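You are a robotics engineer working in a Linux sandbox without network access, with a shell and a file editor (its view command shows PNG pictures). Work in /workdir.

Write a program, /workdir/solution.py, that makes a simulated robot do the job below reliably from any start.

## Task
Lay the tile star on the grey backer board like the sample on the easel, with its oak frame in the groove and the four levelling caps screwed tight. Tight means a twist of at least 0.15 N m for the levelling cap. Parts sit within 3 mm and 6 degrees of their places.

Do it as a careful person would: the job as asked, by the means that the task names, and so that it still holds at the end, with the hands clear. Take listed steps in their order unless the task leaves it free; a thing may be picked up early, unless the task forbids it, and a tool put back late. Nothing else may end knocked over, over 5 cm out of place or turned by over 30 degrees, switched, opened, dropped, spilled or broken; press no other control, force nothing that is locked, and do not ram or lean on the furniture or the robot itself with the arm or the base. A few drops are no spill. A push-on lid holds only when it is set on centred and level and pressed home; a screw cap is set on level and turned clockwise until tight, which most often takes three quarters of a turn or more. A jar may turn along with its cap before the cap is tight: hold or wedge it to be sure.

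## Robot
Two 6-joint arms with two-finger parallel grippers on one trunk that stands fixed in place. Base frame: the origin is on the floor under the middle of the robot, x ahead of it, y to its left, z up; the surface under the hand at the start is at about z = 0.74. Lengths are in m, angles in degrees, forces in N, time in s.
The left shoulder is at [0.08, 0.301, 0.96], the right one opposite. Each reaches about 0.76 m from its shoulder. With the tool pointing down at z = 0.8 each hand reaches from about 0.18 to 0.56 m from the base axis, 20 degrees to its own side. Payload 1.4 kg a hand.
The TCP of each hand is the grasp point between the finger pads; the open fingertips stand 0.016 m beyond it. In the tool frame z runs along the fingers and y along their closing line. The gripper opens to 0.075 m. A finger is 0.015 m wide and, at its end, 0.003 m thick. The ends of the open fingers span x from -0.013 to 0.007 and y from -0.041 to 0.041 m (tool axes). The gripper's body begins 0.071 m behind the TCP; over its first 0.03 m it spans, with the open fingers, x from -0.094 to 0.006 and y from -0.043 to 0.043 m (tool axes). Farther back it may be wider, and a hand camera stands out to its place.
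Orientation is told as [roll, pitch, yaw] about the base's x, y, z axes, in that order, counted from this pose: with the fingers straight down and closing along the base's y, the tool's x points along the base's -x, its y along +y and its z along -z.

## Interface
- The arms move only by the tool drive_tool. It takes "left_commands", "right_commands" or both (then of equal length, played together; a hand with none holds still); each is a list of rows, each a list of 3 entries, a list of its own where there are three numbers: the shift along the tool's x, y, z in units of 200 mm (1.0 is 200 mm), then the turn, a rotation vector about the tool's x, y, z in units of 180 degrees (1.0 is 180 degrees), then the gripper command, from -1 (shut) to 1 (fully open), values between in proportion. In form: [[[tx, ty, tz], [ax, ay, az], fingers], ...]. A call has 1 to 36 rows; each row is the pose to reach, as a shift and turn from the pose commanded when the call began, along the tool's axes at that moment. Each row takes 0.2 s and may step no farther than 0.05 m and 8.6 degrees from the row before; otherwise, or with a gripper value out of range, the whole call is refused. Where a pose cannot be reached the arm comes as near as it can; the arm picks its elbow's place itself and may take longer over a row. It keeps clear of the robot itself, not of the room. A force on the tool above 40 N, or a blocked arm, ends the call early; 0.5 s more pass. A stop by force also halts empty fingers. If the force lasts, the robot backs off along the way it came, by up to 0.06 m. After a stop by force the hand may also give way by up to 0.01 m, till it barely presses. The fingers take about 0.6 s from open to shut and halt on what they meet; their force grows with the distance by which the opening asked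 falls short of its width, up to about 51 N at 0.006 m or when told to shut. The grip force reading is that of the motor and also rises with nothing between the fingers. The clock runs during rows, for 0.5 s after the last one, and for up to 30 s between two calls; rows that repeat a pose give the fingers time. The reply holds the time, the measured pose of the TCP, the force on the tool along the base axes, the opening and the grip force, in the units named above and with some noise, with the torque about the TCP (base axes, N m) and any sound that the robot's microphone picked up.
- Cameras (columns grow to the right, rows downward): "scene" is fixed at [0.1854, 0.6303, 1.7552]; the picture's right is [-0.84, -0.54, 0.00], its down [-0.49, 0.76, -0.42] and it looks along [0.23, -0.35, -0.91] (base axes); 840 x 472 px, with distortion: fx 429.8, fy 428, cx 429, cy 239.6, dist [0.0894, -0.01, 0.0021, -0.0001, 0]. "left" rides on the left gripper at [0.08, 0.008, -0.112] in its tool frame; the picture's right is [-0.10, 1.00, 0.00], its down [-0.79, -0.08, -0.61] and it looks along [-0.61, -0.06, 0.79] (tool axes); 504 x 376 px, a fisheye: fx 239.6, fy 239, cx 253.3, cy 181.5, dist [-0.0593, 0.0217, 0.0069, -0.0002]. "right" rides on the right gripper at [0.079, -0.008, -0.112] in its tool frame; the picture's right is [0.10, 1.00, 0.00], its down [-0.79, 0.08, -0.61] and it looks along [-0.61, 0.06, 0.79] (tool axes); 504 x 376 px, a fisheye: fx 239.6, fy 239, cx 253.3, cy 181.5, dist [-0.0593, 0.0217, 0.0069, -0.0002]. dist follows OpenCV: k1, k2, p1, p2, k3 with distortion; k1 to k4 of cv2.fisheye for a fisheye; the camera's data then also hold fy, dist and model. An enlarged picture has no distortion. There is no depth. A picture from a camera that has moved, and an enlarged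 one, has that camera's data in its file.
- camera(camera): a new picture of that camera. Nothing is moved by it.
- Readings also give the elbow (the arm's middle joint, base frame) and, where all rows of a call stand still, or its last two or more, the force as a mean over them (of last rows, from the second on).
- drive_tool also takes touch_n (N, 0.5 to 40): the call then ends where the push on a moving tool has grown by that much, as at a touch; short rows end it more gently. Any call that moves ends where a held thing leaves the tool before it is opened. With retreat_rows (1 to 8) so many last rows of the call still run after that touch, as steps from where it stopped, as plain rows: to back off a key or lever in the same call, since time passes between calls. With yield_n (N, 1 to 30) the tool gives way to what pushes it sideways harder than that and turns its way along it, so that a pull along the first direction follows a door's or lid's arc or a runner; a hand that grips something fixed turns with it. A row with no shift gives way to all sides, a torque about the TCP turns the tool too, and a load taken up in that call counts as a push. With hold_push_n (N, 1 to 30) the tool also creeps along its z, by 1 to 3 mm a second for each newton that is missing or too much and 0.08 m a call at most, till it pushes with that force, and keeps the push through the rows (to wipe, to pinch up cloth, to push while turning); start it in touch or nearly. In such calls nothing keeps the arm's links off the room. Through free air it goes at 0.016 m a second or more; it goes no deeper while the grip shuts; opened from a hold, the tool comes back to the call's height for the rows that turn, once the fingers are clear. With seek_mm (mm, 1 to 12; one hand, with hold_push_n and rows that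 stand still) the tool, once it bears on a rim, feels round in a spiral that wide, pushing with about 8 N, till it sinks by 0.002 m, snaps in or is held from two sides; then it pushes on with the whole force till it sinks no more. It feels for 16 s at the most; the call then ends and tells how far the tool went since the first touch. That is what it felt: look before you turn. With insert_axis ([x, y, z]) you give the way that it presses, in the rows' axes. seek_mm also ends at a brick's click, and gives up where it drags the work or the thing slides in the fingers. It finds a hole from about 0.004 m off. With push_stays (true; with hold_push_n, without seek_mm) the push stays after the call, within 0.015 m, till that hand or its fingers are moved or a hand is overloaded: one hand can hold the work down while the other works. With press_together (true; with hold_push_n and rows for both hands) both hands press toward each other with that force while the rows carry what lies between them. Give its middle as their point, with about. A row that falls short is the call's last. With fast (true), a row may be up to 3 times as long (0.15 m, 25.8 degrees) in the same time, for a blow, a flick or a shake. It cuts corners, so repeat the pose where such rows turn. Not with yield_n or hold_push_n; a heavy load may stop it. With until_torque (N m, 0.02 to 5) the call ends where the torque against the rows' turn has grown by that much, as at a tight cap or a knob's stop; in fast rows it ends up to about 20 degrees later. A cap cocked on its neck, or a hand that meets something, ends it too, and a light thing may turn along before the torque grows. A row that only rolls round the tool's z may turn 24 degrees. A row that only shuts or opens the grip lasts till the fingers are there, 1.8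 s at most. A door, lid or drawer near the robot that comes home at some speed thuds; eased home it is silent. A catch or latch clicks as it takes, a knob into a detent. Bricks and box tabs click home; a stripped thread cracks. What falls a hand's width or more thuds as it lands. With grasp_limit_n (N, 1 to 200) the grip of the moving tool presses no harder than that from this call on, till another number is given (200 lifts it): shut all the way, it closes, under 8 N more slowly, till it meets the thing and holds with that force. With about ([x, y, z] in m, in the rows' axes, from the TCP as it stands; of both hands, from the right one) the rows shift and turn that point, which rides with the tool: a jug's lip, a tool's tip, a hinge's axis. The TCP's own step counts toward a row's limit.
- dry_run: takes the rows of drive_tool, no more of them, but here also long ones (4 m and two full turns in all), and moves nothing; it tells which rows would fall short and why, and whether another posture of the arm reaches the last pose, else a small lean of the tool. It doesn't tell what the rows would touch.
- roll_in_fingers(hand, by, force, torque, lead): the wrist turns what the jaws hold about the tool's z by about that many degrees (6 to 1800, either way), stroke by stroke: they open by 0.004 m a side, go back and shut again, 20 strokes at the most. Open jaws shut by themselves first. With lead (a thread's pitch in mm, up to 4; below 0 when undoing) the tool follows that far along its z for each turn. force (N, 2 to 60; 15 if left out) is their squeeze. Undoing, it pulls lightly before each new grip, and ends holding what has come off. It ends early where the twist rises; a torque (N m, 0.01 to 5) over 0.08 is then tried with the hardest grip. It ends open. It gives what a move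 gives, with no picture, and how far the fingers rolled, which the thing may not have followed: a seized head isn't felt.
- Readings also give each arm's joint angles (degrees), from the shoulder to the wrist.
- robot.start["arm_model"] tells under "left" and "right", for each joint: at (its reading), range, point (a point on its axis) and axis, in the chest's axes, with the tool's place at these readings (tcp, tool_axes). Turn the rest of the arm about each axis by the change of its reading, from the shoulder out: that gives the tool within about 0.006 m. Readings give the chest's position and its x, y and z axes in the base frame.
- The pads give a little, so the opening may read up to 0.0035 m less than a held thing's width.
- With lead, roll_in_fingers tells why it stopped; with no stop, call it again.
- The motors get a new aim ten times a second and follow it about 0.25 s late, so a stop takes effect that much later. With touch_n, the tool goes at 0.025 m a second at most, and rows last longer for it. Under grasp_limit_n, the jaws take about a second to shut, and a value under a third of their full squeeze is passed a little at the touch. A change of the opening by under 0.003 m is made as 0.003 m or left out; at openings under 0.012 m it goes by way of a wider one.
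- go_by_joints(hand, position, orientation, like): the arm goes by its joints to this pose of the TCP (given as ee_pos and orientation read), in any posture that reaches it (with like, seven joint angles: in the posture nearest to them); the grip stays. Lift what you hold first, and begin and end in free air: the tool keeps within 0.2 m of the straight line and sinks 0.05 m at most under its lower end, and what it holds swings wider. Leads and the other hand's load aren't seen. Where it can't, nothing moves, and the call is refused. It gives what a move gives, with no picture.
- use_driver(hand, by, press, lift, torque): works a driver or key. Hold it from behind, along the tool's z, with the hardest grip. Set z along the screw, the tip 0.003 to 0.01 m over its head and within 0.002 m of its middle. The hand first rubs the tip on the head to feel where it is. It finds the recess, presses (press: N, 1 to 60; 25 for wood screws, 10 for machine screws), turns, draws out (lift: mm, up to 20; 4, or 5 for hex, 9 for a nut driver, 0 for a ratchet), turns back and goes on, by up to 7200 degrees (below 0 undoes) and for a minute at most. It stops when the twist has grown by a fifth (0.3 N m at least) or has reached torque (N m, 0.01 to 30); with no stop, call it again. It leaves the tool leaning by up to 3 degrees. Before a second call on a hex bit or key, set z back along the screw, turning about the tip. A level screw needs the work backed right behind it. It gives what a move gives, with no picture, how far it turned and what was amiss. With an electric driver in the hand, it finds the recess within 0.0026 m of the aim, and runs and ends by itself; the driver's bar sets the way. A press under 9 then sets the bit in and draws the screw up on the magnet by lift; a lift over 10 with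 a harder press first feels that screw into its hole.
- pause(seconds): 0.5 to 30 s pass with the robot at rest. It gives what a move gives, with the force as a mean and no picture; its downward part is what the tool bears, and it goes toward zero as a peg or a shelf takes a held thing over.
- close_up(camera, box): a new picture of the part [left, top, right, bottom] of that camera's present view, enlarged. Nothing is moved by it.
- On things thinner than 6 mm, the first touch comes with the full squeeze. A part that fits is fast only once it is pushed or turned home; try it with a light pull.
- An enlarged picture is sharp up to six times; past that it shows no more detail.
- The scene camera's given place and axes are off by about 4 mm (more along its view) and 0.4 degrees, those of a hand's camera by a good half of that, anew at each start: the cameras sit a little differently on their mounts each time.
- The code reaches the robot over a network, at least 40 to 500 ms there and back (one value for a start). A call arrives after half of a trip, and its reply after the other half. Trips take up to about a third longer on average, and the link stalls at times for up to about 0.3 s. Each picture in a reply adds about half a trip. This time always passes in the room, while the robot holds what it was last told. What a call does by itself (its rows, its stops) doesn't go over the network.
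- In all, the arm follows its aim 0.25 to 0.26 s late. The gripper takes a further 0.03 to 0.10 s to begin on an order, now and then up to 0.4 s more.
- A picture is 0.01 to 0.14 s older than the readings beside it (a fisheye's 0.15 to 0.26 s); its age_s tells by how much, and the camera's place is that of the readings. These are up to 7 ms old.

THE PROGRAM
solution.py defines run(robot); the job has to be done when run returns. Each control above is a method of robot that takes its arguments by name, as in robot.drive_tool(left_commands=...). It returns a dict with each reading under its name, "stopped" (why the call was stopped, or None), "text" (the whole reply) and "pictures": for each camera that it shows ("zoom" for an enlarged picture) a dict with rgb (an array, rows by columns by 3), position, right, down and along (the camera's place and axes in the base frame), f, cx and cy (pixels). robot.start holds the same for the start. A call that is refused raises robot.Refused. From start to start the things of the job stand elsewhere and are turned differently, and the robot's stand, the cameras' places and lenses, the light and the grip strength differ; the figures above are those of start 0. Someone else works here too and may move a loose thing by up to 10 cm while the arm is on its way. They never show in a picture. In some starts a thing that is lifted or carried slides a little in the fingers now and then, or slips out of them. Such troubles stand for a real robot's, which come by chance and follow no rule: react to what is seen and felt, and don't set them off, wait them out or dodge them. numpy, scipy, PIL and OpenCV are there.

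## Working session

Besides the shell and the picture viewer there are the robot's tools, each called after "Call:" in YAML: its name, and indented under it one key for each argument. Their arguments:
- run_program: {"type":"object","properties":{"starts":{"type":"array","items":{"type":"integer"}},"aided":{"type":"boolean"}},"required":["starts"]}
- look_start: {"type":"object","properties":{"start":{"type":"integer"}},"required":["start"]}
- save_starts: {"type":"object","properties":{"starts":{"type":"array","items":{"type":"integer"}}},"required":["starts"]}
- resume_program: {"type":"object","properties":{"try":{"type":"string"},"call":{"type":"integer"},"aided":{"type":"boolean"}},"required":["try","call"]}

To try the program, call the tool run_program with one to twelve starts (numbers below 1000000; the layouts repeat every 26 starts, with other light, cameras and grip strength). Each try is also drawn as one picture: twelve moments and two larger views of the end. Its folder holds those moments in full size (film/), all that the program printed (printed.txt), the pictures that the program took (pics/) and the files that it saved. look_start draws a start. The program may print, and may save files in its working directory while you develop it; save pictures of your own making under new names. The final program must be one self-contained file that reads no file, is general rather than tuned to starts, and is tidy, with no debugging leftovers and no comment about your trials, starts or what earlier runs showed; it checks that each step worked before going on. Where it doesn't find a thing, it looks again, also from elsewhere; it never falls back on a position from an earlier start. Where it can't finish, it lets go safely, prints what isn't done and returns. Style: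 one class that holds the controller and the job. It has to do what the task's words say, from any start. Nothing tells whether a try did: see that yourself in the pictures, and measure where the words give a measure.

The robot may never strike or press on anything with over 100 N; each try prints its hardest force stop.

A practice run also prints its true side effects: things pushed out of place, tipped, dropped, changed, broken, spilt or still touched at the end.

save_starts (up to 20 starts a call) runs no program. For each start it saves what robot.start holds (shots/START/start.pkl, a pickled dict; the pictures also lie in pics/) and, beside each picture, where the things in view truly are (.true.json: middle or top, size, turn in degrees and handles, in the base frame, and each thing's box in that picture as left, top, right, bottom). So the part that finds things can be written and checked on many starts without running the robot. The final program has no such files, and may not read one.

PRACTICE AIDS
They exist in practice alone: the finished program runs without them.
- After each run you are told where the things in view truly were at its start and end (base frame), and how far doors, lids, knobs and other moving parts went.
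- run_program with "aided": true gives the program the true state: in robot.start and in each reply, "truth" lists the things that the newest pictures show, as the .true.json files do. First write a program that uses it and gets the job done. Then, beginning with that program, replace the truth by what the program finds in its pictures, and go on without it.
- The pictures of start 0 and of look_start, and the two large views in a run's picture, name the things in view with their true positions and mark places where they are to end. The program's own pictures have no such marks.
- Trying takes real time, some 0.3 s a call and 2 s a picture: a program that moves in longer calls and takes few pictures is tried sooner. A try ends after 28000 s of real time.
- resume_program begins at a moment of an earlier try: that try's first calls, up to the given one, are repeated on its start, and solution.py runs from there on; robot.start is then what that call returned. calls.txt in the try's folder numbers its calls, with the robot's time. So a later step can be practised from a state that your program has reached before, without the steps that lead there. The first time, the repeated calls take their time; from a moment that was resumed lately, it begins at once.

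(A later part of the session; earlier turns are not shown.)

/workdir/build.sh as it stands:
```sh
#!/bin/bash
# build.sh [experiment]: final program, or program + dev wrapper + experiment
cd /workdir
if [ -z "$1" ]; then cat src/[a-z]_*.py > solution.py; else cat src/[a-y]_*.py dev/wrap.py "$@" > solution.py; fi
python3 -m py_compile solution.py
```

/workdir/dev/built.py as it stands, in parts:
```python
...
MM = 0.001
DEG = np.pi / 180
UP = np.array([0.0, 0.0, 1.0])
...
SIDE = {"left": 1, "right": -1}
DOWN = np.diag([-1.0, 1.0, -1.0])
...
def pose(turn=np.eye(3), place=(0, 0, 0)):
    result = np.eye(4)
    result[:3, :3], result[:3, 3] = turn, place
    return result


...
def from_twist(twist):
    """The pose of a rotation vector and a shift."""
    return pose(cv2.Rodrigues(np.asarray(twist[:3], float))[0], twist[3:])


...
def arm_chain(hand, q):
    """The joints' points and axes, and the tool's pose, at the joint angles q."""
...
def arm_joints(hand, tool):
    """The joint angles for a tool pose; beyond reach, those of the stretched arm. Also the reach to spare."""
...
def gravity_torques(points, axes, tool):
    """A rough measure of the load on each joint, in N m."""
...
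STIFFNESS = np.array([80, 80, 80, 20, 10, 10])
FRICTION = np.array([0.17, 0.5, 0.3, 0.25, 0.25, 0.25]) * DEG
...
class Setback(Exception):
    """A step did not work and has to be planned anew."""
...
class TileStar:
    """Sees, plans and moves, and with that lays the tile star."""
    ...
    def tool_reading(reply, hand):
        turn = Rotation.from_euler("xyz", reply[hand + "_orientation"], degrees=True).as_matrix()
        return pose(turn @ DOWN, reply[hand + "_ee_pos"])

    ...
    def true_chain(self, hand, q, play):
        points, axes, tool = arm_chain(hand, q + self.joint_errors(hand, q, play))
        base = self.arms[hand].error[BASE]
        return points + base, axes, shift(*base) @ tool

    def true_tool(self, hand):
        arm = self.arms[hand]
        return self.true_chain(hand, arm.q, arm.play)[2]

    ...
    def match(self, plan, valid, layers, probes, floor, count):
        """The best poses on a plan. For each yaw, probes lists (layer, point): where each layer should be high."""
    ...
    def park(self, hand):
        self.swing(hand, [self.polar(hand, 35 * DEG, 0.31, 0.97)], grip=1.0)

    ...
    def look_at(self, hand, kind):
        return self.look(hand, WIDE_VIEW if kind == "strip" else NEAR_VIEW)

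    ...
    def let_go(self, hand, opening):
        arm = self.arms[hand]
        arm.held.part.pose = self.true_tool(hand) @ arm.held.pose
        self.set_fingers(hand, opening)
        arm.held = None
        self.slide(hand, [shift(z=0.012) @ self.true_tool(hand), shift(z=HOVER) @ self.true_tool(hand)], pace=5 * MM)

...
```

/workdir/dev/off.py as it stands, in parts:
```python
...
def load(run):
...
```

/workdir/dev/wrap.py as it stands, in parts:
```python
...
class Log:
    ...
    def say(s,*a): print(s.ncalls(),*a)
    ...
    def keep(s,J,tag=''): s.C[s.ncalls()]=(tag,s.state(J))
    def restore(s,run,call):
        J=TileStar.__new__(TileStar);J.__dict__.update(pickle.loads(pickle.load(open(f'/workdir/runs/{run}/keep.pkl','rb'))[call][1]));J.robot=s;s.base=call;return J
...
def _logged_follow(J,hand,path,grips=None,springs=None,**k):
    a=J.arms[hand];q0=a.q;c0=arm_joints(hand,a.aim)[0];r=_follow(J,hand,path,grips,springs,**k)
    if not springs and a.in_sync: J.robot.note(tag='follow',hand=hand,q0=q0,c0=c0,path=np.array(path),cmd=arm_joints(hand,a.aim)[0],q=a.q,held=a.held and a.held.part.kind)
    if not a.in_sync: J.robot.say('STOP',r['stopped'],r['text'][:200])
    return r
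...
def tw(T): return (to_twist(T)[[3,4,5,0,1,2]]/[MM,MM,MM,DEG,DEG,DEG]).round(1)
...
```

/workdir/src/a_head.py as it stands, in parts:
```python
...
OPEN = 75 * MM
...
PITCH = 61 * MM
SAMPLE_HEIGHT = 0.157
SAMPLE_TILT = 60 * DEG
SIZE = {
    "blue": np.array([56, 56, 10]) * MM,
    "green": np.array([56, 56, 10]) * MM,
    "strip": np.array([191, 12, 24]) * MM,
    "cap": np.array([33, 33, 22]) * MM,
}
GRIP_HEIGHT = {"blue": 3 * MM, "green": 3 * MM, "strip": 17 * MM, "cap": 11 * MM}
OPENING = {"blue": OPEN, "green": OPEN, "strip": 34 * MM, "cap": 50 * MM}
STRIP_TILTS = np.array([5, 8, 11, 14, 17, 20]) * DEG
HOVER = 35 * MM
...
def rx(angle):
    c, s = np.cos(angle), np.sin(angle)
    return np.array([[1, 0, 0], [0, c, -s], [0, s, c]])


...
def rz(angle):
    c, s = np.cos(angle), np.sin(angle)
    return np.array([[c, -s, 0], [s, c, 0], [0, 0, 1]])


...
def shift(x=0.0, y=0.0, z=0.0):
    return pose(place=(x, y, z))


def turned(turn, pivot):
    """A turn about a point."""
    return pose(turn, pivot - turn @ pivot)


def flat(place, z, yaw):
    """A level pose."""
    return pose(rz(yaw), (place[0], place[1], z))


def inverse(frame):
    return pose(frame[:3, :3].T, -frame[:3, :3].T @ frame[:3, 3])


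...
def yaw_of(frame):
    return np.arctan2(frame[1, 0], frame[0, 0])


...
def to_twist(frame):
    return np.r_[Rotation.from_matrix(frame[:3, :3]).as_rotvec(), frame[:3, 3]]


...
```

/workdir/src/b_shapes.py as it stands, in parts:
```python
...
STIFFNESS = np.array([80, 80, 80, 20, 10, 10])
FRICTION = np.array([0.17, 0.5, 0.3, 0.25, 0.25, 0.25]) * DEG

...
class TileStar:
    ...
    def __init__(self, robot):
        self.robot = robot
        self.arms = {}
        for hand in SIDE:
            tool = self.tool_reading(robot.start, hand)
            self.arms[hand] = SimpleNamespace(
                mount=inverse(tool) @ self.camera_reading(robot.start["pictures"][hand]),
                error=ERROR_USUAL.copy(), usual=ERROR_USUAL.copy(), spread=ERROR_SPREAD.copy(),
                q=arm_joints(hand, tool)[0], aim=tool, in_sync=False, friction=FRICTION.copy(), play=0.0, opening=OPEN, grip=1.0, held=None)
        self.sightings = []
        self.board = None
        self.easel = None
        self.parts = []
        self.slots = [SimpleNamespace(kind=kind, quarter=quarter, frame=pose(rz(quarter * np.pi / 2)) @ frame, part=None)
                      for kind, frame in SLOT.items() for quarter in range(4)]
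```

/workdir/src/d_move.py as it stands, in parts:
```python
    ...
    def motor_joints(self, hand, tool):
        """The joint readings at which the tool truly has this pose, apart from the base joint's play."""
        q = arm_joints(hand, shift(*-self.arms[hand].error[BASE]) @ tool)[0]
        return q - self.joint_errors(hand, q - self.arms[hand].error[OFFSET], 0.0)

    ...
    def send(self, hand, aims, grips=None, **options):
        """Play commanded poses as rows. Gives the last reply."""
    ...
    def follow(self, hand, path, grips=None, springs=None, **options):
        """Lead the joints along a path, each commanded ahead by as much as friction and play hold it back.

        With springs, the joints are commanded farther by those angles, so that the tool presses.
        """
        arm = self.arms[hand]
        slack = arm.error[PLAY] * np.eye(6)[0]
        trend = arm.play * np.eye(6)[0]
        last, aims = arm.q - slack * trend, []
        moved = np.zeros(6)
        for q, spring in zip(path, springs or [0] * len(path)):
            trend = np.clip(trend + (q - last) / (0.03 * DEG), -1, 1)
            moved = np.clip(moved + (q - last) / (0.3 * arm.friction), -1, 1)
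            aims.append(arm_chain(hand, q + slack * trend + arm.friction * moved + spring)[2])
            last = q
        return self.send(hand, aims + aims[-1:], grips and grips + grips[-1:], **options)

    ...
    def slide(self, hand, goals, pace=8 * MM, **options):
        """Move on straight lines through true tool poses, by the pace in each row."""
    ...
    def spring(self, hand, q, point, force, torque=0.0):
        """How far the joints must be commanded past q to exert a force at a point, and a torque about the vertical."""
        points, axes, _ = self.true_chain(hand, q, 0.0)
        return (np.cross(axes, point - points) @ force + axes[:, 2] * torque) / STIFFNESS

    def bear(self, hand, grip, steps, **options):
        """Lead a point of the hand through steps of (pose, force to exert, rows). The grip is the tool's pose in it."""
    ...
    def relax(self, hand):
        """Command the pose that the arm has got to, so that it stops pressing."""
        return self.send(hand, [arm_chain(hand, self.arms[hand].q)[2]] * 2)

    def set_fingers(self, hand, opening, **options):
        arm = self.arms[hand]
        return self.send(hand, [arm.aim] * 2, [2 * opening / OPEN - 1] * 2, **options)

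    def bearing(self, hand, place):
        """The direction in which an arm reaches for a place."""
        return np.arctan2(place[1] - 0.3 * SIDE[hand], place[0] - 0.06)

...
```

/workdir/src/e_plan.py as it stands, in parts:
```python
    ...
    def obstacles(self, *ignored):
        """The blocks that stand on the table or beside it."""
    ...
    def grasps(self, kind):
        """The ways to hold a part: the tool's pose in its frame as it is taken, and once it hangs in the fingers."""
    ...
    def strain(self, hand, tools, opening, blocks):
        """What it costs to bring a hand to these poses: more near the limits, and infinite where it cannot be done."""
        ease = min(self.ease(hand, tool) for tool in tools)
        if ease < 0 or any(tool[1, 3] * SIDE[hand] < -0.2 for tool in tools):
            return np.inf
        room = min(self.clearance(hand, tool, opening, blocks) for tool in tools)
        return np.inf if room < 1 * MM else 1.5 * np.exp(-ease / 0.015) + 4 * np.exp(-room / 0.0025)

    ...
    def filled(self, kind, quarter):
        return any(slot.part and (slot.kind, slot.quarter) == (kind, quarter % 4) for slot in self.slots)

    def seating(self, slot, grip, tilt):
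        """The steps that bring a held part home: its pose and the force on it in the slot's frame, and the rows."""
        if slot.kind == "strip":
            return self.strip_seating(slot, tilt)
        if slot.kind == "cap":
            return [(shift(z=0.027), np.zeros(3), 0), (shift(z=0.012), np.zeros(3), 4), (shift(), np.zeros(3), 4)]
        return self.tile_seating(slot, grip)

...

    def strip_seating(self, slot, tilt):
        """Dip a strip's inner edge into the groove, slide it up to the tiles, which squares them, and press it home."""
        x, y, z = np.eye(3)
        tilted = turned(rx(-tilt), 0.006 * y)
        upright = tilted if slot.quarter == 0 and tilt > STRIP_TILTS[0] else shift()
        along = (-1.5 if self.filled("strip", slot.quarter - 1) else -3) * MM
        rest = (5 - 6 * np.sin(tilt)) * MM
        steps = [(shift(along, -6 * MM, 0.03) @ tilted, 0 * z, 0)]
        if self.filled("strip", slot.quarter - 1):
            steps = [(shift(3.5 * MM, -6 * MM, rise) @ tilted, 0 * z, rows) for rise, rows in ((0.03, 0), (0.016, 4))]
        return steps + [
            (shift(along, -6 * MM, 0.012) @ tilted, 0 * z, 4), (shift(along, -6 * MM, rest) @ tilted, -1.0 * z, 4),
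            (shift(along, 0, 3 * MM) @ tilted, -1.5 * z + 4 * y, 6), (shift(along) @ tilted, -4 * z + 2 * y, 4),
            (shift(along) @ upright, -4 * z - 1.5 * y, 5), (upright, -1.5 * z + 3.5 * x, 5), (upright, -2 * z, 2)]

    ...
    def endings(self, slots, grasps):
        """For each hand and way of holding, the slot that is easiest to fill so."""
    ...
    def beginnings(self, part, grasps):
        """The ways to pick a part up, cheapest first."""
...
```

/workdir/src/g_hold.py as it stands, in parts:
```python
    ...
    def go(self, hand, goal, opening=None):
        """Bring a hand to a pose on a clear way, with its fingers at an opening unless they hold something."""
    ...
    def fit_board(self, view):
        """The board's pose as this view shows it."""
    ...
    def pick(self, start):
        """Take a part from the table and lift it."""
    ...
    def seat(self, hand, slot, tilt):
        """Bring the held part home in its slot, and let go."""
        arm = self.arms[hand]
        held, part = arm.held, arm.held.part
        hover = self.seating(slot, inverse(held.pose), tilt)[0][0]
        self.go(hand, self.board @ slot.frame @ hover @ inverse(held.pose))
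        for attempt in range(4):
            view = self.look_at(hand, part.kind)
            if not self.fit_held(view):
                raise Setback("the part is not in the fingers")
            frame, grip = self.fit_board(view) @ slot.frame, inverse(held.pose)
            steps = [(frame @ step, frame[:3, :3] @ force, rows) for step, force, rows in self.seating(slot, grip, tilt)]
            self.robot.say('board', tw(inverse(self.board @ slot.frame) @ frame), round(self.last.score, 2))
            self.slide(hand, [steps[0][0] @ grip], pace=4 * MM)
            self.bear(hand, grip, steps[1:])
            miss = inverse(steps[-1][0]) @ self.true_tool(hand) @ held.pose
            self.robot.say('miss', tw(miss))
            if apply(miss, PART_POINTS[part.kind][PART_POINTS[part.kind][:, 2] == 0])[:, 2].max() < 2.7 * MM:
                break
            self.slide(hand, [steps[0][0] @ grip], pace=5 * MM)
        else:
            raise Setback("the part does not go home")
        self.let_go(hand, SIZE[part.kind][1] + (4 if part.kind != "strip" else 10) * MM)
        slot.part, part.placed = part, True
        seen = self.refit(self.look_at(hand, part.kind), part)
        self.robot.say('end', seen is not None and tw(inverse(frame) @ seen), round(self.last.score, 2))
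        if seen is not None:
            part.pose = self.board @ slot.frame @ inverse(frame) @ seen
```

```bash
cd /workdir && cat t17.py
cat > t20.py <<'EOF'
from dev.off import *
import glob
rows={}
for run in sorted(glob.glob('runs/01[3-6]*')):
    L=pickle.load(open(run+'/log.pkl','rb'))
    for n,a,r in L:
        if n=='note' and a.get('tag')=='follow':
            path=np.vstack([a['q0'],a['path']]);mv=np.clip((a['c0']-a['q0'])/FRICTION,-1,1)*0
            for d in np.diff(path,axis=0): mv=np.clip(mv+d/(0.3*FRICTION),-1,1)
            P,A,T=arm_chain(a['hand'],a['q']);w={'blue':.7,'green':.7,'strip':.35,'cap':.1,None:0}[a['held']]
            rows.setdefault(a['hand'],[]).append((a['cmd']-a['q'],mv,gravity_torques(P,A,T),np.cross(A,T[:3,3]-P)@UP*w/STIFFNESS,a['q']-a['path'][-1],a['q'],np.abs(a['q']-a['q0']),run))
for h,R in rows.items():
    R=[r for r in R if '016' not in r[-1]]
    e,mv,tau,w,err,q,dq=[np.array([r[k] for r in R]) for k in range(7)]
    print(h,len(R))
    for j in range(6):
        ok=(np.abs(mv[:,j])>.9)&(dq[:,j]>.5*DEG)
        X=np.c_[mv[:,j],np.ones(len(R)),w[:,j]/DEG][ok];y=e[ok,j]/DEG
        c=np.linalg.lstsq(X,y,rcond=None)[0];print(j,ok.sum(),c.round(2),'res',np.std(y-X@c).round(3),'now',np.sqrt(np.mean(err[:,j]**2)).round(4)/DEG,'tau',tau[:,j].mean().round(1),tau[:,j].std().round(1))
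EOF
python3 t20.py
```

```text
from dev.off import *
from dev.plot import *
np.set_printoptions(precision=2)
N=[a for r in sys.argv[1:] for n,a,_ in pickle.load(open(f'runs/{r}/log.pkl','rb')) if n=='note' and a.get('tag')=='follow']
print(len(N))
im=np.full((600,1200,3),255,np.uint8)
for j in range(6):
    ox,oy=200+400*(j%3),150+300*(j//3);cv2.line(im,(ox-190,oy),(ox+190,oy),(200,200,200));cv2.line(im,(ox,oy-140),(ox,oy+140),(200,200,200))
    for k in(-1,-.5,.5,1): cv2.line(im,(ox-190,oy+int(k*130)),(ox+190,oy+int(k*130)),(235,235,235))
    cv2.putText(im,f'j{j+1}',(ox-180,oy-120),0,.6,(0,0,0))
    for a in N:
        P=np.r_[[a['q0']],a['path']][:,j];d=(P[-1]-P[max(len(P)-5,0)])/DEG;x=np.arcsinh(d/.2)*35;y=(a['cmd'][j]-a['q'][j])/DEG
        cv2.circle(im,(int(ox+x),int(oy-y*130)),3,(0,0,255) if a['hand']=='left' else (255,0,0),-1 if a['held'] else 1)
cv2.imwrite('v/a.png',im)
for h in SIDE:
    E=np.array([(arm_chain(h,a['q'])[2]-arm_chain(h,a['path'][-1])[2])[:3,3]@rz(a['q'][0]) for a in N if a['hand']==h])/MM;print(h,E.mean(0),E.std(0),np.abs(E).max(0))
for h in SIDE:
  for held in (0,1):
    for name,f in(('down',lambda d:d[2]<-.004 and np.hypot(*d[:2])<.006),('up',lambda d:d[2]>.004 and np.hypot(*d[:2])<.006),('swing',lambda d:np.hypot(*d[:2])>.02),('small',lambda d:np.abs(d).max()<.004)):
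        E=np.array([(arm_chain(h,a['q'])[2]-arm_chain(h,a['path'][-1])[2])[:3,3]@rz(a['q'][0]) for a in N if a['hand']==h and bool(a['held'])==held and f((arm_chain(h,a['path'][-1])[2]-arm_chain(h,a['q0'])[2])[:3,3])])/MM
        if len(E): print(h,held,name,len(E),E.mean(0),E.std(0))
right 54
0 19 [0.12 0.02 0.  ] res 0.131 now 0.1546986046853223 tau 0.0 0.0
1 50 [ 0.32 -0.06  1.35] res 0.187 now 0.3093972093706446 tau 9.7 2.3
2 50 [ 0.23 -0.08  0.48] res 0.289 now 0.31512678732195276 tau 4.3 0.7
3 52 [0.26 0.08 2.07] res 0.272 now 0.29220847551671986 tau 0.2 0.2
4 21 [ 0.25 -0.07  1.54] res 0.133 now 0.13750987083139757 tau -0.0 0.1
5 22 [ 0.17 -0.03 -5.41] res 0.194 now 0.18334649444186343 tau 0.0 0.0
left 17
0 7 [0.15 0.06 0.  ] res 0.078 now 0.20626480624709637 tau 0.0 0.0
1 13 [ 0.38 -0.09  1.  ] res 0.156 now 0.25210142985756223 tau 8.8 2.2
2 14 [ 0.22 -0.03 -2.24] res 0.309 now 0.3552338329811104 tau 4.4 0.6
3 14 [ 0.27 -0.13  5.1 ] res 0.278 now 0.36669298888372687 tau 0.2 0.2
4 6 [ 0.17 -0.03 29.12] res 0.134 now 0.11459155902616465 tau 0.0 0.1
5 7 [ 0.16 -0.03 36.99] res 0.14 now 0.17188733853924698 tau 0.0 0.0
```

```bash
cd /workdir && cat > t21.py <<'EOF'
from dev.off import *
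import glob
np.set_printoptions(precision=2)
for run in sorted(glob.glob('runs/011*'))+['runs/012_start11','runs/012_start12']:
    try: L=pickle.load(open(run+'/log.pkl','rb'))
    except: continue
    aim={h:TileStar.tool_reading(L[0][2],h) for h in SIDE};D={h:[] for h in SIDE}
    for n,a,r in L[1:]:
        if n=='go_by_joints':
            aim[a['hand']]=pose(Rotation.from_euler('xyz',a['orientation'],degrees=True).as_matrix()@DOWN,a['position'])
        if n=='drive_tool':
            for h in SIDE:
                if h+'_commands' in a:
                    A=[aim[h]@from_twist(np.r_[np.array(c[1])*np.pi,np.array(c[0])*.2]) for c in a[h+'_commands']];Q=np.array([arm_joints(h,x)[0] for x in [aim[h]]+A]);aim[h]=A[-1]
                    if r['stopped'] or 'out of reach' in r['text']: continue
                    q=arm_joints(h,TileStar.tool_reading(r,h))[0];d=Q[-1]-Q[max(len(Q)-5,0)]
                    P,Ax,T=arm_chain(h,q);Jm=np.c_[Ax,np.cross(Ax,T[:3,3]-P)].T
                    D[h].append((Q[-1]-q,d,Jm,gravity_torques(P,Ax,T)))
    for h in SIDE:
        N=np.diag([1/(.5*DEG)**2]*8);b=np.zeros(8);res=[]
        for e,d,Jm,tau in D[h]:
            Ji=np.linalg.inv(Jm);R=Ji@np.diag([(.12*DEG)**2]*3+[(.7*MM)**2]*3)@Ji.T+np.diag(np.where(np.abs(d)>1*DEG,.04,.4)*DEG)**2
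            H=np.c_[np.diag(np.sign(d)),np.eye(6)[1]*tau[1]/9,np.eye(6)[2]*tau[2]/4.3];W=np.linalg.inv(R);N+=H.T@W@H;b+=H.T@W@e
        x=np.linalg.solve(N,b);print(run[5:],h[0],len(D[h]),x/DEG,(np.sqrt(np.diag(np.linalg.inv(N)))/DEG)[[0,1,2,6]])
EOF
python3 t21.py
```

```text
011_start11 l 13 [ 0.18  0.32  0.03  0.17  0.26  0.15  0.02 -0.06] [0.03 0.05 0.06 0.04]
011_start11 r 13 [ 0.15  0.25  0.05  0.16  0.18  0.2   0.01 -0.01] [0.03 0.05 0.06 0.05]
011_start12 l 13 [ 0.17  0.39  0.16  0.23  0.24  0.13 -0.12  0.  ] [0.03 0.05 0.06 0.04]
011_start12 r 13 [ 0.15  0.35  0.24  0.24  0.31  0.21  0.   -0.06] [0.03 0.05 0.06 0.05]
011_start15 l 1 [ 0.21  0.12  0.06 -0.21  0.08  0.3   0.15 -0.07] [0.32 0.4  0.43 0.34]
011_start15 r 0 [0. 0. 0. 0. 0. 0. 0. 0.] [0.5 0.5 0.5 0.5]
011_start16 l 13 [ 0.14  0.35 -0.06  0.37  0.08  0.09 -0.1   0.23] [0.03 0.05 0.06 0.04]
011_start16 r 13 [ 0.21  0.39  0.11  0.14  0.21  0.18 -0.02 -0.02] [0.03 0.05 0.06 0.04]
011_start18 l 13 [ 0.15  0.38  0.15  0.18  0.24  0.24 -0.   -0.08] [0.03 0.05 0.06 0.04]
011_start18 r 13 [ 0.11  0.33  0.16  0.04  0.25  0.23 -0.03 -0.02] [0.03 0.05 0.06 0.05]
011_start19 l 1 [ 0.17  0.03 -0.01  0.1   0.1   0.05  0.03  0.01] [0.1  0.4  0.43 0.34]
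011_start19 r 0 [0. 0. 0. 0. 0. 0. 0. 0.] [0.5 0.5 0.5 0.5]
011_start20 l 13 [ 0.14  0.27  0.11  0.1   0.23  0.31 -0.05  0.02] [0.03 0.05 0.06 0.05]
011_start20 r 13 [ 0.2   0.36  0.19  0.16  0.33  0.22 -0.08 -0.01] [0.03 0.05 0.06 0.05]
011_start23 l 13 [ 0.16  0.34  0.11  0.15  0.2   0.21  0.01 -0.1 ] [0.03 0.05 0.06 0.04]
011_start23 r 13 [ 0.18  0.34  0.24  0.17  0.3   0.19 -0.02 -0.05] [0.03 0.05 0.06 0.05]
011_start25 l 7 [ 0.12  0.3   0.16  0.14  0.11  0.25  0.11 -0.16] [0.04 0.06 0.06 0.07]
011_start25 r 13 [ 0.13  0.27  0.07  0.07  0.19  0.26 -0.06 -0.01] [0.03 0.05 0.06 0.05]
011_start7 l 10 [ 0.19  0.36  0.19  0.12  0.22  0.25  0.07 -0.1 ] [0.05 0.07 0.07 0.06]
011_start7 r 13 [ 0.13  0.31  0.16  0.17  0.2   0.29 -0.06 -0.  ] [0.03 0.05 0.06 0.04]
011_start8 l 1 [ 0.01  0.15  0.08 -0.12  0.03  0.24  0.18 -0.09] [0.1  0.4  0.43 0.34]
011_start8 r 0 [0. 0. 0. 0. 0. 0. 0. 0.] [0.5 0.5 0.5 0.5]
011_start9 l 13 [ 0.12  0.25  0.02  0.39  0.11  0.22 -0.2   0.2 ] [0.03 0.05 0.06 0.04]
011_start9 r 13 [ 0.24  0.39  0.16  0.29  0.31  0.23 -0.01 -0.05] [0.03 0.05 0.06 0.04]
012_start11 l 15 [ 0.18  0.35  0.07  0.17  0.3   0.2  -0.06  0.06] [0.03 0.04 0.05 0.04]
012_start11 r 14 [ 0.18  0.35  0.19  0.11  0.21  0.22 -0.03 -0.06] [0.03 0.05 0.06 0.04]
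012_start12 l 15 [ 0.16  0.34  0.19  0.22  0.21  0.19 -0.07  0.02] [0.03 0.05 0.06 0.04]
012_start12 r 14 [ 0.18  0.44  0.25  0.22  0.36  0.26 -0.08  0.04] [0.03 0.05 0.06 0.05]
```

```bash
cd /workdir && python3 - <<'EOF'
import re
p='src/b_shapes.py';s=open(p).read()
s=s.replace("FRICTION = np.array([0.17, 0.5, 0.3, 0.25, 0.25, 0.25]) * DEG","FRICTION = np.array([0.16, 0.34, 0.17, 0.2, 0.23, 0.22]) * DEG")
s=s.replace("q=arm_joints(hand, tool)[0], aim=tool, in_sync=False, friction=FRICTION.copy(), play=0.0, opening=OPEN, grip=1.0, held=None)","q=arm_joints(hand, tool)[0], aim=tool, in_sync=False, play=0.0, opening=OPEN, grip=1.0, held=None)")
open(p,'w').write(s)
p='src/a_head.py';s=open(p).read()
s=s.replace("GRIP_HEIGHT =","WEIGHT = {\"blue\": 0.75, \"green\": 0.75, \"strip\": 0.35, \"cap\": 0.1}\nGRIP_HEIGHT =")
open(p,'w').write(s)
p='src/d_move.py';s=open(p).read()
s=s.replace("""        moved = np.zeros(6)
""","""        moved, droop = np.zeros((2, 6))
        if arm.held:
            centre = (self.true_chain(hand, path[-1], 0.0)[2] @ arm.held.pose)[:3, 3]
            droop = self.spring(hand, path[-1], centre, UP * WEIGHT[arm.held.part.kind])
""").replace("(0.3 * arm.friction)","(0.3 * FRICTION)").replace("arm.friction * moved + spring)","FRICTION * moved + droop + spring)")
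open(p,'w').write(s)
EOF
cat > dev/e11.py <<'EOF'
import re
def snd(r):
    t=r['text'];m=[l for l in t.split('\n') if not re.match(r'(time|left|right|chest)',l)];return ' | '.join(m)[:60]
TileStar.follow=_follow
def main(rb):
    J=rb.restore('015_start12',197);z=UP;hand='right';a=J.arms[hand];held=a.held;grip=inverse(held.pose)
    slot=[s for s in J.slots if s.kind=='cap' and s.quarter==1][0]
    p=(J.board@slot.frame)[:3,3];yaw=J.bearing(hand,p);p[:2]=(J.true_tool(hand)@held.pose)[:2,3];F=lambda ang,h:flat(p,p[2]+h*MM,yaw+ang*DEG)
    now=lambda ang:tw(inverse(F(ang,0))@J.true_tool(hand)@held.pose)
    h=now(0)[2]+1
    for k in range(20):
        r=J.bear(hand,grip,[(F(-40,h),-1*z,14)],until_torque=0.15);m=now(-40)
        rb.say(k,m,r[hand+'_moment'][2],a.opening,snd(r))
        if r['stopped']:
            ang=now(0)[5];out=[]
            for i in range(1,40):
                r=J.bear(hand,grip,[(F(ang-i*1.0,h),0*z,1)]) if 0 else J.send(hand,[arm_chain(hand,J.motor_joints(hand,F(ang-i*1.0,h)@grip))[2]]*3)
                m=now(ang);out.append(f"{m[5]:.1f}/{m[5]+i:.1f}/{r[hand+'_moment'][2]:.2f}/{a.opening*1e3:.1f}{snd(r)}")
                if i==4 and m[5]+i<1 or r['stopped']: break
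            rb.say(*out)
            if i>4: break
        J.relax(hand);J.set_fingers(hand,.036);J.slide(hand,[F(40,h)@grip],pace=12*MM);J.set_fingers(hand,0)
    J.relax(hand);J.let_go(hand,.04);J.look_at(hand,'cap')
EOF
./build.sh dev/e11.py
```

```text
(no output)
```

Call:
resume_program:
  try: "015_start12"
  call: 197

```text
start 12: the program ran to its end; ended at 682 s after 129 calls; force stops 0; side effects: none; picture: runs/017_start12/film.png
truly, at the start (base frame, m): blue and white tile middle [0.291, 0.056, 0.745], turned -86.0 degrees; green and white tile middle [0.311, -0.224, 0.745], turned -71.0 degrees; oak frame strip middle [0.592, 0.126, 0.752], turned 129.0 degrees; blue and white tile middle [0.332, 0.424, 0.745], turned -14.0 degrees; green and white tile middle [0.648, -0.356, 0.745], turned -51.0 degrees; oak frame strip middle [0.513, -0.273, 0.752], turned 120.0 degrees; blue and white tile middle [0.298, -0.056, 0.745], turned -24.0 degrees; green and white tile middle [0.638, -0.224, 0.745], turned 93.0 degrees; oak frame strip middle [0.365, 0.151, 0.752], turned 166.0 degrees; blue and white tile middle [0.459, 0.238, 0.745], turned 83.0 degrees; green and white tile middle [0.401, -0.238, 0.745], turned -38.0 degrees; oak frame strip middle [0.489, -0.437, 0.752], turned -30.0 degrees; levelling cap middle [0.356, 0.224, 0.751], turned -63.0 degrees; levelling cap middle [0.362, -0.562, 0.751], turned 163.0 degrees; levelling cap middle [0.664, 0.356, 0.751], turned -34.0 degrees; levelling cap middle [0.309, -0.331, 0.751], turned 146.0 degrees
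truly, at the end (base frame, m): blue and white tile middle [0.529, -0.04, 0.761], turned -90.0 degrees; green and white tile middle [0.405, -0.106, 0.761], turned -180.0 degrees; oak frame strip middle [0.592, 0.126, 0.752], turned 129.0 degrees; blue and white tile middle [0.465, 0.026, 0.761], turned 0.0 degrees; green and white tile middle [0.526, -0.105, 0.761], turned -90.0 degrees; oak frame strip middle [0.513, -0.273, 0.752], turned 120.0 degrees; blue and white tile middle [0.464, -0.106, 0.761], turned 179.0 degrees; green and white tile middle [0.638, -0.224, 0.745], turned 93.0 degrees; oak frame strip middle [0.365, 0.151, 0.752], turned 166.0 degrees; blue and white tile middle [0.4, -0.04, 0.761], turned 90.0 degrees; green and white tile middle [0.4, 0.022, 0.761], turned 91.0 degrees; oak frame strip middle [0.489, -0.437, 0.752], turned -30.0 degrees; levelling cap middle [0.356, 0.224, 0.751], turned -63.0 degrees; levelling cap middle [0.435, -0.01, 0.777], turned -175.0 degrees; levelling cap middle [0.664, 0.356, 0.751], turned -34.0 degrees; levelling cap middle [0.434, -0.071, 0.781], turned 139.0 degrees
198 0 [ 1.3  0.1  5.2 -0.1 -0.4  0.5] 0.06 0.0235 
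203 1 [ 2.1 -0.   4.   0.1 -0.2  0.2] 0.05 0.0244 
208 2 [ 0.7 -0.1  3.7 -0.1 -0.2  0.2] 0.05 0.0252 
213 3 [ 2.2 -0.1  3.6 -0.  -0.4  0.4] 0.01 0.0249 
218 4 [ 1.5  0.2  4.   0.3 -0.1  0.4] 0.03 0.0235 
223 5 [ 1.5 -0.4  3.7 -0.1 -0.4  0.1] 0.07 0.0241 
228 6 [ 0.2 -0.3  3.2 -0.2 -0.1  0.3] 0.04 0.0249 
233 7 [ 0.6  0.1  4.5 -0.  -0.1  0.3] 0.04 0.0252 
238 8 [ 2.2 -0.1  4.2  0.3 -0.   0.3] 0.02 0.0244 
243 9 [ 0.5 -0.3  4.6 -0.1 -0.3  0.1] 0.09 0.0232 
248 10 [ 1.   0.1  3.1  0.1 -0.1  0.1] 0.09 0.0244 
253 11 [1.2 0.1 3.2 0.1 0.1 0.6] 0.03 0.0252 
258 12 [ 1.1  0.4  4.1  0.1 -0.   0.4] 0.01 0.0249 
263 13 [ 0.1  0.8  4.   0.3  0.1 -0. ] 0.05 0.0235 
268 14 [ 0.9 -0.3  4.7 -0.  -0.4  0.3] 0.02 0.0241 
273 15 [ 1.2  0.6  3.6  0.  -0.5  0. ] 0.12 0.0249 
278 16 [ 0.8 -0.5  2.1  0.1 -0.2  0.4] 0.04 0.0252 
283 17 [-0.   0.1  3.3  0.5 -0.1 17. ] -0.09 0.0241 stopped in row 12 (right hand): the torque grew by the amoun
322 -0.3/0.7/-0.02/24.1 -0.6/1.4/0.11/24.1 -1.2/1.8/0.14/24.1 -2.1/1.9/0.17/24.1 -3.2/1.8/0.09/23.8 -5.1/0.9/0.02/23.8 -5.6/1.4/0.06/23.5 -6.2/1.8/0.14/23.5 -7.0/2.0/0.16/23.5 -7.8/2.2/0.21/23.5 -8.8/2.2/0.22/23.2 -9.5/2.5/0.22/23.2 -10.5/2.5/0.26/23.2 -11.4/2.6/0.29/23.2 -12.4/2.6/0.31/23.2 -13.3/2.7/0.23/23.2 -14.2/2.8/0.32/23.2 -15.0/3.0/0.27/23.2 -16.0/3.0/0.31/23.2 -17.0/3.0/0.35/23.2 -17.8/3.2/0.37/23.2 -18.8/3.2/0.34/23.2 -19.3/3.7/0.36/23.2 -20.5/3.5/0.39/23.2 -21.4/3.6/0.44/23.2 -22.6/3.4/0.41/23.2 -23.3/3.7/0.44/23.2 -24.1/3.9/0.47/23.2 -25.2/3.8/0.44/23.2 -25.9/4.1/0.46/23.2 -26.7/4.3/0.48/23.2 -27.9/4.1/0.45/23.2 -28.6/4.4/0.49/23.2 -29.8/4.2/0.49/23.2 -30.4/4.6/0.51/23.2 -31.3/4.7/0.57/23.2 -32.3/4.7/0.63/23.2 -33.0/5.0/0.58/23.2 -33.9/5.1/0.60/23.2
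```

```bash
cd /workdir
python3 - <<'EOF'
p='src/e_plan.py';s=open(p).read()
a=s.index("    def seating(self");b=s.index("    def strip_seating")
s=s[:a]+'''    def seating(self, slot, grip, tilt, attempt=0):
        """The steps that bring a held part home: its pose and the force on it in the slot's frame, and the rows."""
        if slot.kind == "strip":
            return self.strip_seating(slot, tilt)
        return self.cap_seating(attempt) if slot.kind == "cap" else self.tile_seating(slot, grip)

    @staticmethod
    def cap_seating(attempt):
        """Rub a cap over its stem till it drops on, and start its thread. Each attempt aims a little elsewhere."""
        aside = rz(2.4 * attempt)[:, 0] * np.sqrt(attempt) * 0.7 * MM
        steps = [(pose(rz(20 * DEG), aside + rise * UP), 0 * UP, rows) for rise, rows in ((0.024, 0), (0.012, 4))]
        for k in range(9):
            way = rz(k * np.pi / 4)[:, 0]
            steps.append((pose(rz((20 - 3 * k) * DEG), aside + 1.2 * MM * way + 0.009 * UP), 0.4 * way - UP, 1 + (k == 0)))
        return steps + [(pose(rz(-turn * DEG), THREAD * UP), -3 * UP, 3) for turn in (10, 20)]

    def tile_seating(self, slot, grip):
        """Set a tile down short of the spacers and slide it up to them; one between two spacers goes in edge first."""
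        x, y, z = np.eye(3)
        outward = x if slot.kind == "blue" else x + y
        pinched = np.round(np.abs(grip[:3, 1])) * outward
        fence = sum((rz(k * np.pi / 2)[:, 0] for k in range(1 if slot.kind == "blue" else 2)
                     if self.filled("strip", slot.quarter + k)), np.zeros(3))
        short, home = shift(*(3.5 * outward - 2.5 * fence) * MM), shift(*-0.6 * MM * outward)
        entry = short @ shift(y=3.5 * MM) @ turned(rx(6.5 * DEG), -0.028 * y) if slot.kind == "blue" else short
        steps = [(shift(z=0.028) @ entry, 0 * z, 0), (shift(z=0.007) @ entry, 0 * z, 5)]
        if fence.any():
            dipped = entry @ turned(Rotation.from_rotvec(np.cross(z, fence) * 11 * DEG).as_matrix(), 0.028 * fence)
            steps = [(shift(*(rise * z + out * fence) * MM) @ dipped, 0 * z, rows)
                     for rise, out, rows in ((27, -4.5, 0), (13, -4.5, 4), (13, 1.5, 3), (3, 1, 4))]
        steps += [(entry, -1.2 * z, 4), (entry, -1.5 * z, 1)]
        if slot.kind == "blue":
            steps += [(shift(y=-4.1 * MM) @ entry, -1.5 * z - 2.5 * y, 5), (shift(y=-0.6 * MM) @ short, -2 * z - 2 * y, 4)]
        return steps + [(home, -1.5 * z - 3 * outward, 5), (home, -1.2 * z - 0.3 * outward + pinched, 2)]

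'''+s[b:]
s+='''
    def sweeps(self, slot):
        """The ways to turn a cap on its stem: hand, grip, and the yaws from which and to which a stroke goes."""
        blocks, frame, result = self.obstacles(slot.part), self.board @ slot.frame, []
        for hand, grasp in product(SIDE, self.grasps("cap")):
            if grasp.way[0] == 0:
                yaws = self.bearing(hand, frame[:3, 3]) - yaw_of(frame) + np.arange(70, -71, -10) * DEG
                free = "".join("+" if self.strain(hand, [frame @ pose(rz(yaw), rise * UP) @ grasp.grip for rise in (0, 0.015)],
                                                  0.036, blocks) < 2 else " " for yaw in yaws)
                run = max(free.split(), key=len, default="")
                if len(run) > 3:
                    result.append(SimpleNamespace(hand=hand, grip=grasp.grip, first=yaws[free.index(run)],
                                                  span=(len(run) - 1) * 10 * DEG, cost=20 / len(run) + grasp.cost))
        return sorted(result, key=lambda sweep: sweep.cost)
'''
open(p,'w').write(s)
p='src/a_head.py';s=open(p).read()
s=s.replace("SAMPLE_HEIGHT = ","THREAD = 4 * MM\nTHREAD_TURN = 4 * 2 * np.pi\nTIGHT = 0.35\nSAMPLE_HEIGHT = ")
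s=s.replace('"cap": 11 * MM}','"cap": 10.5 * MM}')
open(p,'w').write(s)
p='src/g_hold.py';s=open(p).read()
s=s.replace("for attempt in range(4):","for attempt in range(10 if part.kind == \"cap\" else 5):")
s=s.replace("for step, force, rows in self.seating(slot, grip, tilt)]","for step, force, rows in self.seating(slot, grip, tilt, attempt)]")
s=s.replace("""self.let_go(hand, SIZE[part.kind][1] + (4 if part.kind != "strip" else 10) * MM)""","""self.let_go(hand, RELEASE[part.kind])""")
s+='''
    # ---- Tightening ----

    def tighten(self, slot, sweep):
        """Turn a cap clockwise, stroke by stroke, till two strokes in a row end on the twist asked for."""
        hand, grip, rows = sweep.hand, sweep.grip, int(sweep.span / (7 * DEG)) + 1
        self.go(hand, self.board @ slot.frame @ pose(rz(sweep.first), 0.022 * UP) @ grip, RELEASE["cap"])
        frame = self.fit_board(self.look_at(hand, "cap")) @ slot.frame
        stops = 0
        while stops < 2:
            if slot.turned > 1.6 * THREAD_TURN:
                raise Setback("the cap does not get tight")
            rise = THREAD * max(1 - slot.turned / THREAD_TURN, 0) * UP
            first, last = (frame @ pose(rz(yaw), rise) for yaw in (sweep.first, sweep.first - sweep.span))
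            self.slide(hand, [first @ grip], pace=13 * MM if slot.turned else 4 * MM)
            self.set_fingers(hand, 0.0)
            reply = self.bear(hand, grip, [(last, -1.0 * UP, rows)], until_torque=TIGHT)
            gone = sweep.span - to_twist(inverse(last @ grip) @ self.true_tool(hand))[:3] @ grip[2, :3]
            slot.turned += gone
            stops = stops * (gone < 25 * DEG) + 1 if reply["stopped"] else 0
            self.robot.say('stroke', round(gone / DEG), round(slot.turned / DEG), reply[hand + "_moment"][2], self.arms[hand].opening,
                           tw(inverse(last) @ self.true_tool(hand) @ inverse(grip)))
            self.relax(hand)
            self.set_fingers(hand, RELEASE["cap"])
        slot.tight = True
        self.slide(hand, [shift(z=0.025) @ self.true_tool(hand)], pace=5 * MM)
'''
open(p,'w').write(s)
p='src/a_head.py';s=open(p).read()
s=s.replace("STRIP_TILTS =","RELEASE = {\"blue\": 59.5 * MM, \"green\": 59.5 * MM, \"strip\": 22 * MM, \"cap\": 36 * MM}\nSTRIP_TILTS =")
open(p,'w').write(s)
p='dev/wrap.py';s=open(p).read()
s=s.replace("if not a.in_sync: J.robot.say('STOP',r['stopped'],r['text'][:200])","if r['stopped'] and 'torque grew' not in r['stopped'] or 'out of reach' in r['text']: J.robot.say('STOP',r['stopped'],[l[:150] for l in r['text'].split('\\n') if 'reach' in l])\n    if 'sound' in r['text'] or 'crack' in r['text']: J.robot.say('SOUND',[l for l in r['text'].split('\\n') if 'sound' in l or 'crack' in l])")
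open(p,'w').write(s)
EOF
cat > dev/e12.py <<'EOF'
def main(rb):
    J=rb.restore('014_start12',166);G=J.grasps('cap');busy='right'
    for q in (3,2):
        slot=[s for s in J.slots if s.kind=='cap' and s.quarter==q][0];slot.turned=0;t0=time.time()
        E=J.endings([slot],G)
        P=[(b.cost+e.cost+(b.grasp.way[1]<.3)*(q==3)*9,b,e) for p in J.parts if p.kind=='cap' and not p.placed for b in J.beginnings(p,G) for e in E.values() if e.hand==b.hand and e.way[1]==b.grasp.way[1]]
        c,b,e=min(P,key=lambda p:p[0]);rb.say(b.hand,np.array(e.way)*[1,1/DEG,1e3],round(c,1),round(time.time()-t0,1))
        if busy!=b.hand: J.park(busy)
        busy=b.hand;J.pick(b);h=J.arms[b.hand].held;h.pose=h.pose@pose(rz((b.grasp.way[0]-e.way[0])*np.pi/2));rb.say('held',tw(e.grip@h.pose))
        J.seat(b.hand,slot,0);rb.keep(J);S=J.sweeps(slot)
        s=[s for s in S if q==2 or s.grip[2,2]>-.85][0];rb.say(s.hand,np.arccos(-s.grip[2,2])/DEG,s.span/DEG)
        if busy!=s.hand: J.park(busy)
        busy=s.hand;J.tighten(slot,s);rb.keep(J)
    hand=s.hand;fr=J.board@slot.frame;F=lambda a:fr@pose(rz(s.first-a*DEG));J.slide(hand,[F(0)@s.grip],pace=4*MM);J.set_fingers(hand,0);out=[]
    for a in range(3,130,3):
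        r=J.bear(hand,s.grip,[(F(a),0*UP,2)]);m=tw(inverse(F(0))@J.true_tool(hand)@inverse(s.grip));out.append(f"{-m[5]:.0f}/{r[hand+'_moment'][2]:.2f}")
        if r['stopped']: break
    print(*out);print(r['text'][-300:])
EOF
./build.sh dev/e12.py
```

```text
(no output)
```

Call:
resume_program:
  try: "014_start12"
  call: 166

```text
start 12: the program ran to its end; ended at 798 s after 208 calls; force stops 0; side effects: star cap4 is still touched; picture: runs/018_start12/film.png
truly, at the start (base frame, m): blue and white tile middle [0.291, 0.056, 0.745], turned -86.0 degrees; green and white tile middle [0.311, -0.224, 0.745], turned -71.0 degrees; oak frame strip middle [0.592, 0.126, 0.752], turned 129.0 degrees; blue and white tile middle [0.332, 0.424, 0.745], turned -14.0 degrees; green and white tile middle [0.648, -0.356, 0.745], turned -51.0 degrees; oak frame strip middle [0.513, -0.273, 0.752], turned 120.0 degrees; blue and white tile middle [0.298, -0.056, 0.745], turned -24.0 degrees; green and white tile middle [0.638, -0.224, 0.745], turned 93.0 degrees; oak frame strip middle [0.365, 0.151, 0.752], turned 166.0 degrees; blue and white tile middle [0.459, 0.238, 0.745], turned 83.0 degrees; green and white tile middle [0.401, -0.238, 0.745], turned -38.0 degrees; oak frame strip middle [0.489, -0.437, 0.752], turned -30.0 degrees; levelling cap middle [0.356, 0.224, 0.751], turned -63.0 degrees; levelling cap middle [0.362, -0.562, 0.751], turned 163.0 degrees; levelling cap middle [0.664, 0.356, 0.751], turned -34.0 degrees; levelling cap middle [0.309, -0.331, 0.751], turned 146.0 degrees
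truly, at the end (base frame, m): blue and white tile middle [0.529, -0.04, 0.761], turned -90.0 degrees; green and white tile middle [0.404, -0.106, 0.761], turned -179.0 degrees; oak frame strip middle [0.592, 0.126, 0.752], turned 129.0 degrees; blue and white tile middle [0.465, 0.026, 0.761], turned 0.0 degrees; green and white tile middle [0.526, -0.105, 0.761], turned -90.0 degrees; oak frame strip middle [0.513, -0.273, 0.752], turned 120.0 degrees; blue and white tile middle [0.464, -0.106, 0.761], turned 179.0 degrees; green and white tile middle [0.638, -0.224, 0.745], turned 93.0 degrees; oak frame strip middle [0.365, 0.151, 0.752], turned 166.0 degrees; blue and white tile middle [0.4, -0.04, 0.761], turned 90.0 degrees; green and white tile middle [0.399, 0.02, 0.761], turned 90.0 degrees; oak frame strip middle [0.489, -0.437, 0.752], turned -30.0 degrees; levelling cap middle [0.356, 0.224, 0.751], turned -63.0 degrees; levelling cap middle [0.495, -0.071, 0.777], turned -118.0 degrees; levelling cap middle [0.664, 0.356, 0.751], turned -34.0 degrees; levelling cap middle [0.435, -0.071, 0.777], turned -165.0 degrees
 end [ -0.7  -0.9   6.    0.3  -0.1 -19.6] 0.86
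188 right 36.0 140.0
193 stroke 140 140 0.03 0.0235 [-1.4  0.5 -0.4  0.1  0.4  0.1]
198 stroke 140 280 0.07 0.0241 [-1.6  0.6 -0.4  0.2  0.3  0.2]
203 stroke 140 420 -0.05 0.0244 [-1.9  0.7  0.5  0.2  0.3  0.3]
208 stroke 140 559 0.05 0.0249 [-2.8  0.5 -0.9  0.3  0.7  0.3]
213 stroke 140 699 -0.03 0.0249 [-1.2  0.5 -0.6  0.2  0.3 -0.1]
218 stroke 140 839 0.02 0.0249 [-1.4  0.5 -0.5  0.3  0.5  0.3]
223 stroke 140 979 0.03 0.0246 [-1.7  0.6 -0.5  0.2  0.4 -0.1]
228 stroke 140 1119 0.1 0.0241 [-2.6  0.5 -1.1  0.1  0.5  0.1]
233 stroke 139 1258 0.07 0.0235 [-0.5  0.6 -1.   0.1  0.1  0.6]
238 stroke 140 1398 0.25 0.0232 [-1.6  0.5 -0.  -0.   0.2  0.4]
243 stroke 9 1407 -0.26 0.0232 [ -0.2  -0.7  -0.9  -0.2   0.1 130.8]
248 stroke 3 1410 -0.16 0.0244 [ -1.4   0.9   0.6   0.2   0.  137.3]
251 right [3.25 0.   0.  ] 0.0 3.6
259 held [ 0.2  0.3  1.3  0.7  0.2 -0. ]
261 board [ 0.6 -0.   0.2 -0.4 -0.4  0.2] 0.91
263 miss [ 0.6  0.2 -0.7  0.3  0.  -0.1]
266 end [ -0.2  -0.1   4.9   0.4   0.5 -20.1] 0.85
266 right 0.0 140.0
271 stroke 140 140 0.02 0.0249 [ 0.6  0.3 -1.2 -0.5 -0.2  0.4]
276 stroke 140 280 0.0 0.0249 [ 0.8  0.4 -2.6 -0.1 -0.3 -0.1]
281 stroke 140 420 0.01 0.0246 [ 0.9  0.2 -2.1 -0.1 -0.4 -0.3]
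286 stroke 140 560 0.06 0.0241 [ 0.8  0.1 -2.1 -0.3 -0.5  0.1]
291 stroke 140 700 0.01 0.0232 [ 0.6  0.4 -1.1 -0.3 -0.5  0.1]
296 stroke 140 840 0.04 0.0232 [ 1.5  0.3 -2.  -0.1 -0.4 -0.2]
301 stroke 140 979 -0.03 0.0235 [ 1.1  0.3 -1.7 -0.1 -0.6  0.3]
306 stroke 140 1120 -0.01 0.0241 [ 1.9  0.5 -1.9 -0.1 -0.5 -0.2]
311 stroke 140 1260 0.08 0.0244 [ 0.7  0.4 -2.   0.  -0.7 -0.5]
316 stroke 140 1400 0.01 0.0249 [ 0.7  0.3 -2.4 -0.3 -0.3  0.4]
321 stroke 28 1427 -0.11 0.0249 [  0.    1.1  -1.6  -0.2   0.2 112.2]
326 stroke 7 1435 -0.17 0.0232 [  1.2  -0.7  -1.1  -0.3  -0.  132.7]
-0/0.26 3/0.18 6/0.11 8/0.33 11/0.40 13/0.46 16/0.52 19/0.49 21/0.59 24/0.70 27/0.65 29/0.77 32/0.87 34/0.88 37/0.95 39/1.25 42/1.20 45/1.07 48/1.08 51/1.15 54/1.09 57/1.13 61/0.95 64/0.90 68/0.89 72/0.69 75/0.63 78/0.65 80/0.76 84/0.70 87/0.59 92/0.35 96/0.16 99/0.26 101/0.34 103/0.50 105/0.64 107/0.80 109/0.93 112/0.94 114/1.03 118/0.97 121/1.17

right_grasp_force: 52.5
right_joint angles: [27.6, 50.2, 0.0, 75.6, 51.8, 89.0, 48.0]
right_elbow: [0.258, -0.1971, 1.1293]
right joints allow a turn about the tool's z of: [60.0, -180.0]
chest position: [0.0001, 0.0002, 0.9601]
chest axes: [[1.0, 0.0, 0.0], [0.0, 1.0, -0.0001], [0.0, 0.0001, 1.0]]
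```

```bash
cd /workdir && head -12 runs/018_start12/printed.txt; sed -i 's/^TIGHT = 0.35/TIGHT = 0.45/' src/a_head.py
cat > dev/e13.py <<'EOF'
def main(rb):
    J=rb.restore('014_start12',166);G=J.grasps('strip');busy='right'
    for q in (0,3,2,1):
        slot=[s for s in J.slots if s.kind=='strip' and s.quarter==q][0];t0=time.time()
        E=J.endings([slot],G)
        P=[(b.cost+e.cost,b,e) for p in J.parts if p.kind=='strip' and not p.placed for b in J.beginnings(p,G) for e in E.values() if e.hand==b.hand and e.way[1:]==b.grasp.way[1:]]
        if not P: print('no plan',q,len(E));continue
        c,b,e=min(P,key=lambda p:p[0]);rb.say(q,b.hand,np.array(e.way)*[1,1/DEG,1e3],e.tilt/DEG,round(c,1),round(time.time()-t0,1))
        if busy!=b.hand: J.park(busy)
        busy=b.hand;J.pick(b);h=J.arms[b.hand].held;h.pose=h.pose@pose(rz((b.grasp.way[0]-e.way[0])*np.pi/2));rb.say('held',tw(e.grip@h.pose),round(J.last.score,2));rb.keep(J)
        J.seat(b.hand,slot,e.tilt);rb.keep(J)
EOF
./build.sh dev/e13.py
```

```text
166 right [ 1.25 20.    0.  ] 0.2 3.6
173 held [ 0.5 -0.7  0.6 -0.2 -1.7  0. ]
175 board [-1.  -1.  -0.1 -0.3  0.2  0.1] 0.91
177 miss [-0.9  3.8  7.7  0.8  0.3  0.1]
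179 board [-0.2 -0.9 -0.5 -0.3  0.1 -0. ] 0.92
181 miss [-1.8  3.3  8.1  1.   0.4  0.1]
183 board [-0.3 -0.7 -0.2 -0.3  0.2  0. ] 0.92
185 miss [ 0.  -1.8  0.3 -0.1 -0.3  0.4]
188 end [ -0.7  -0.9   6.    0.3  -0.1 -19.6] 0.86
188 right 36.0 140.0
193 stroke 140 140 0.03 0.0235 [-1.4  0.5 -0.4  0.1  0.4  0.1]
198 stroke 140 280 0.07 0.0241 [-1.6  0.6 -0.4  0.2  0.3  0.2]
```

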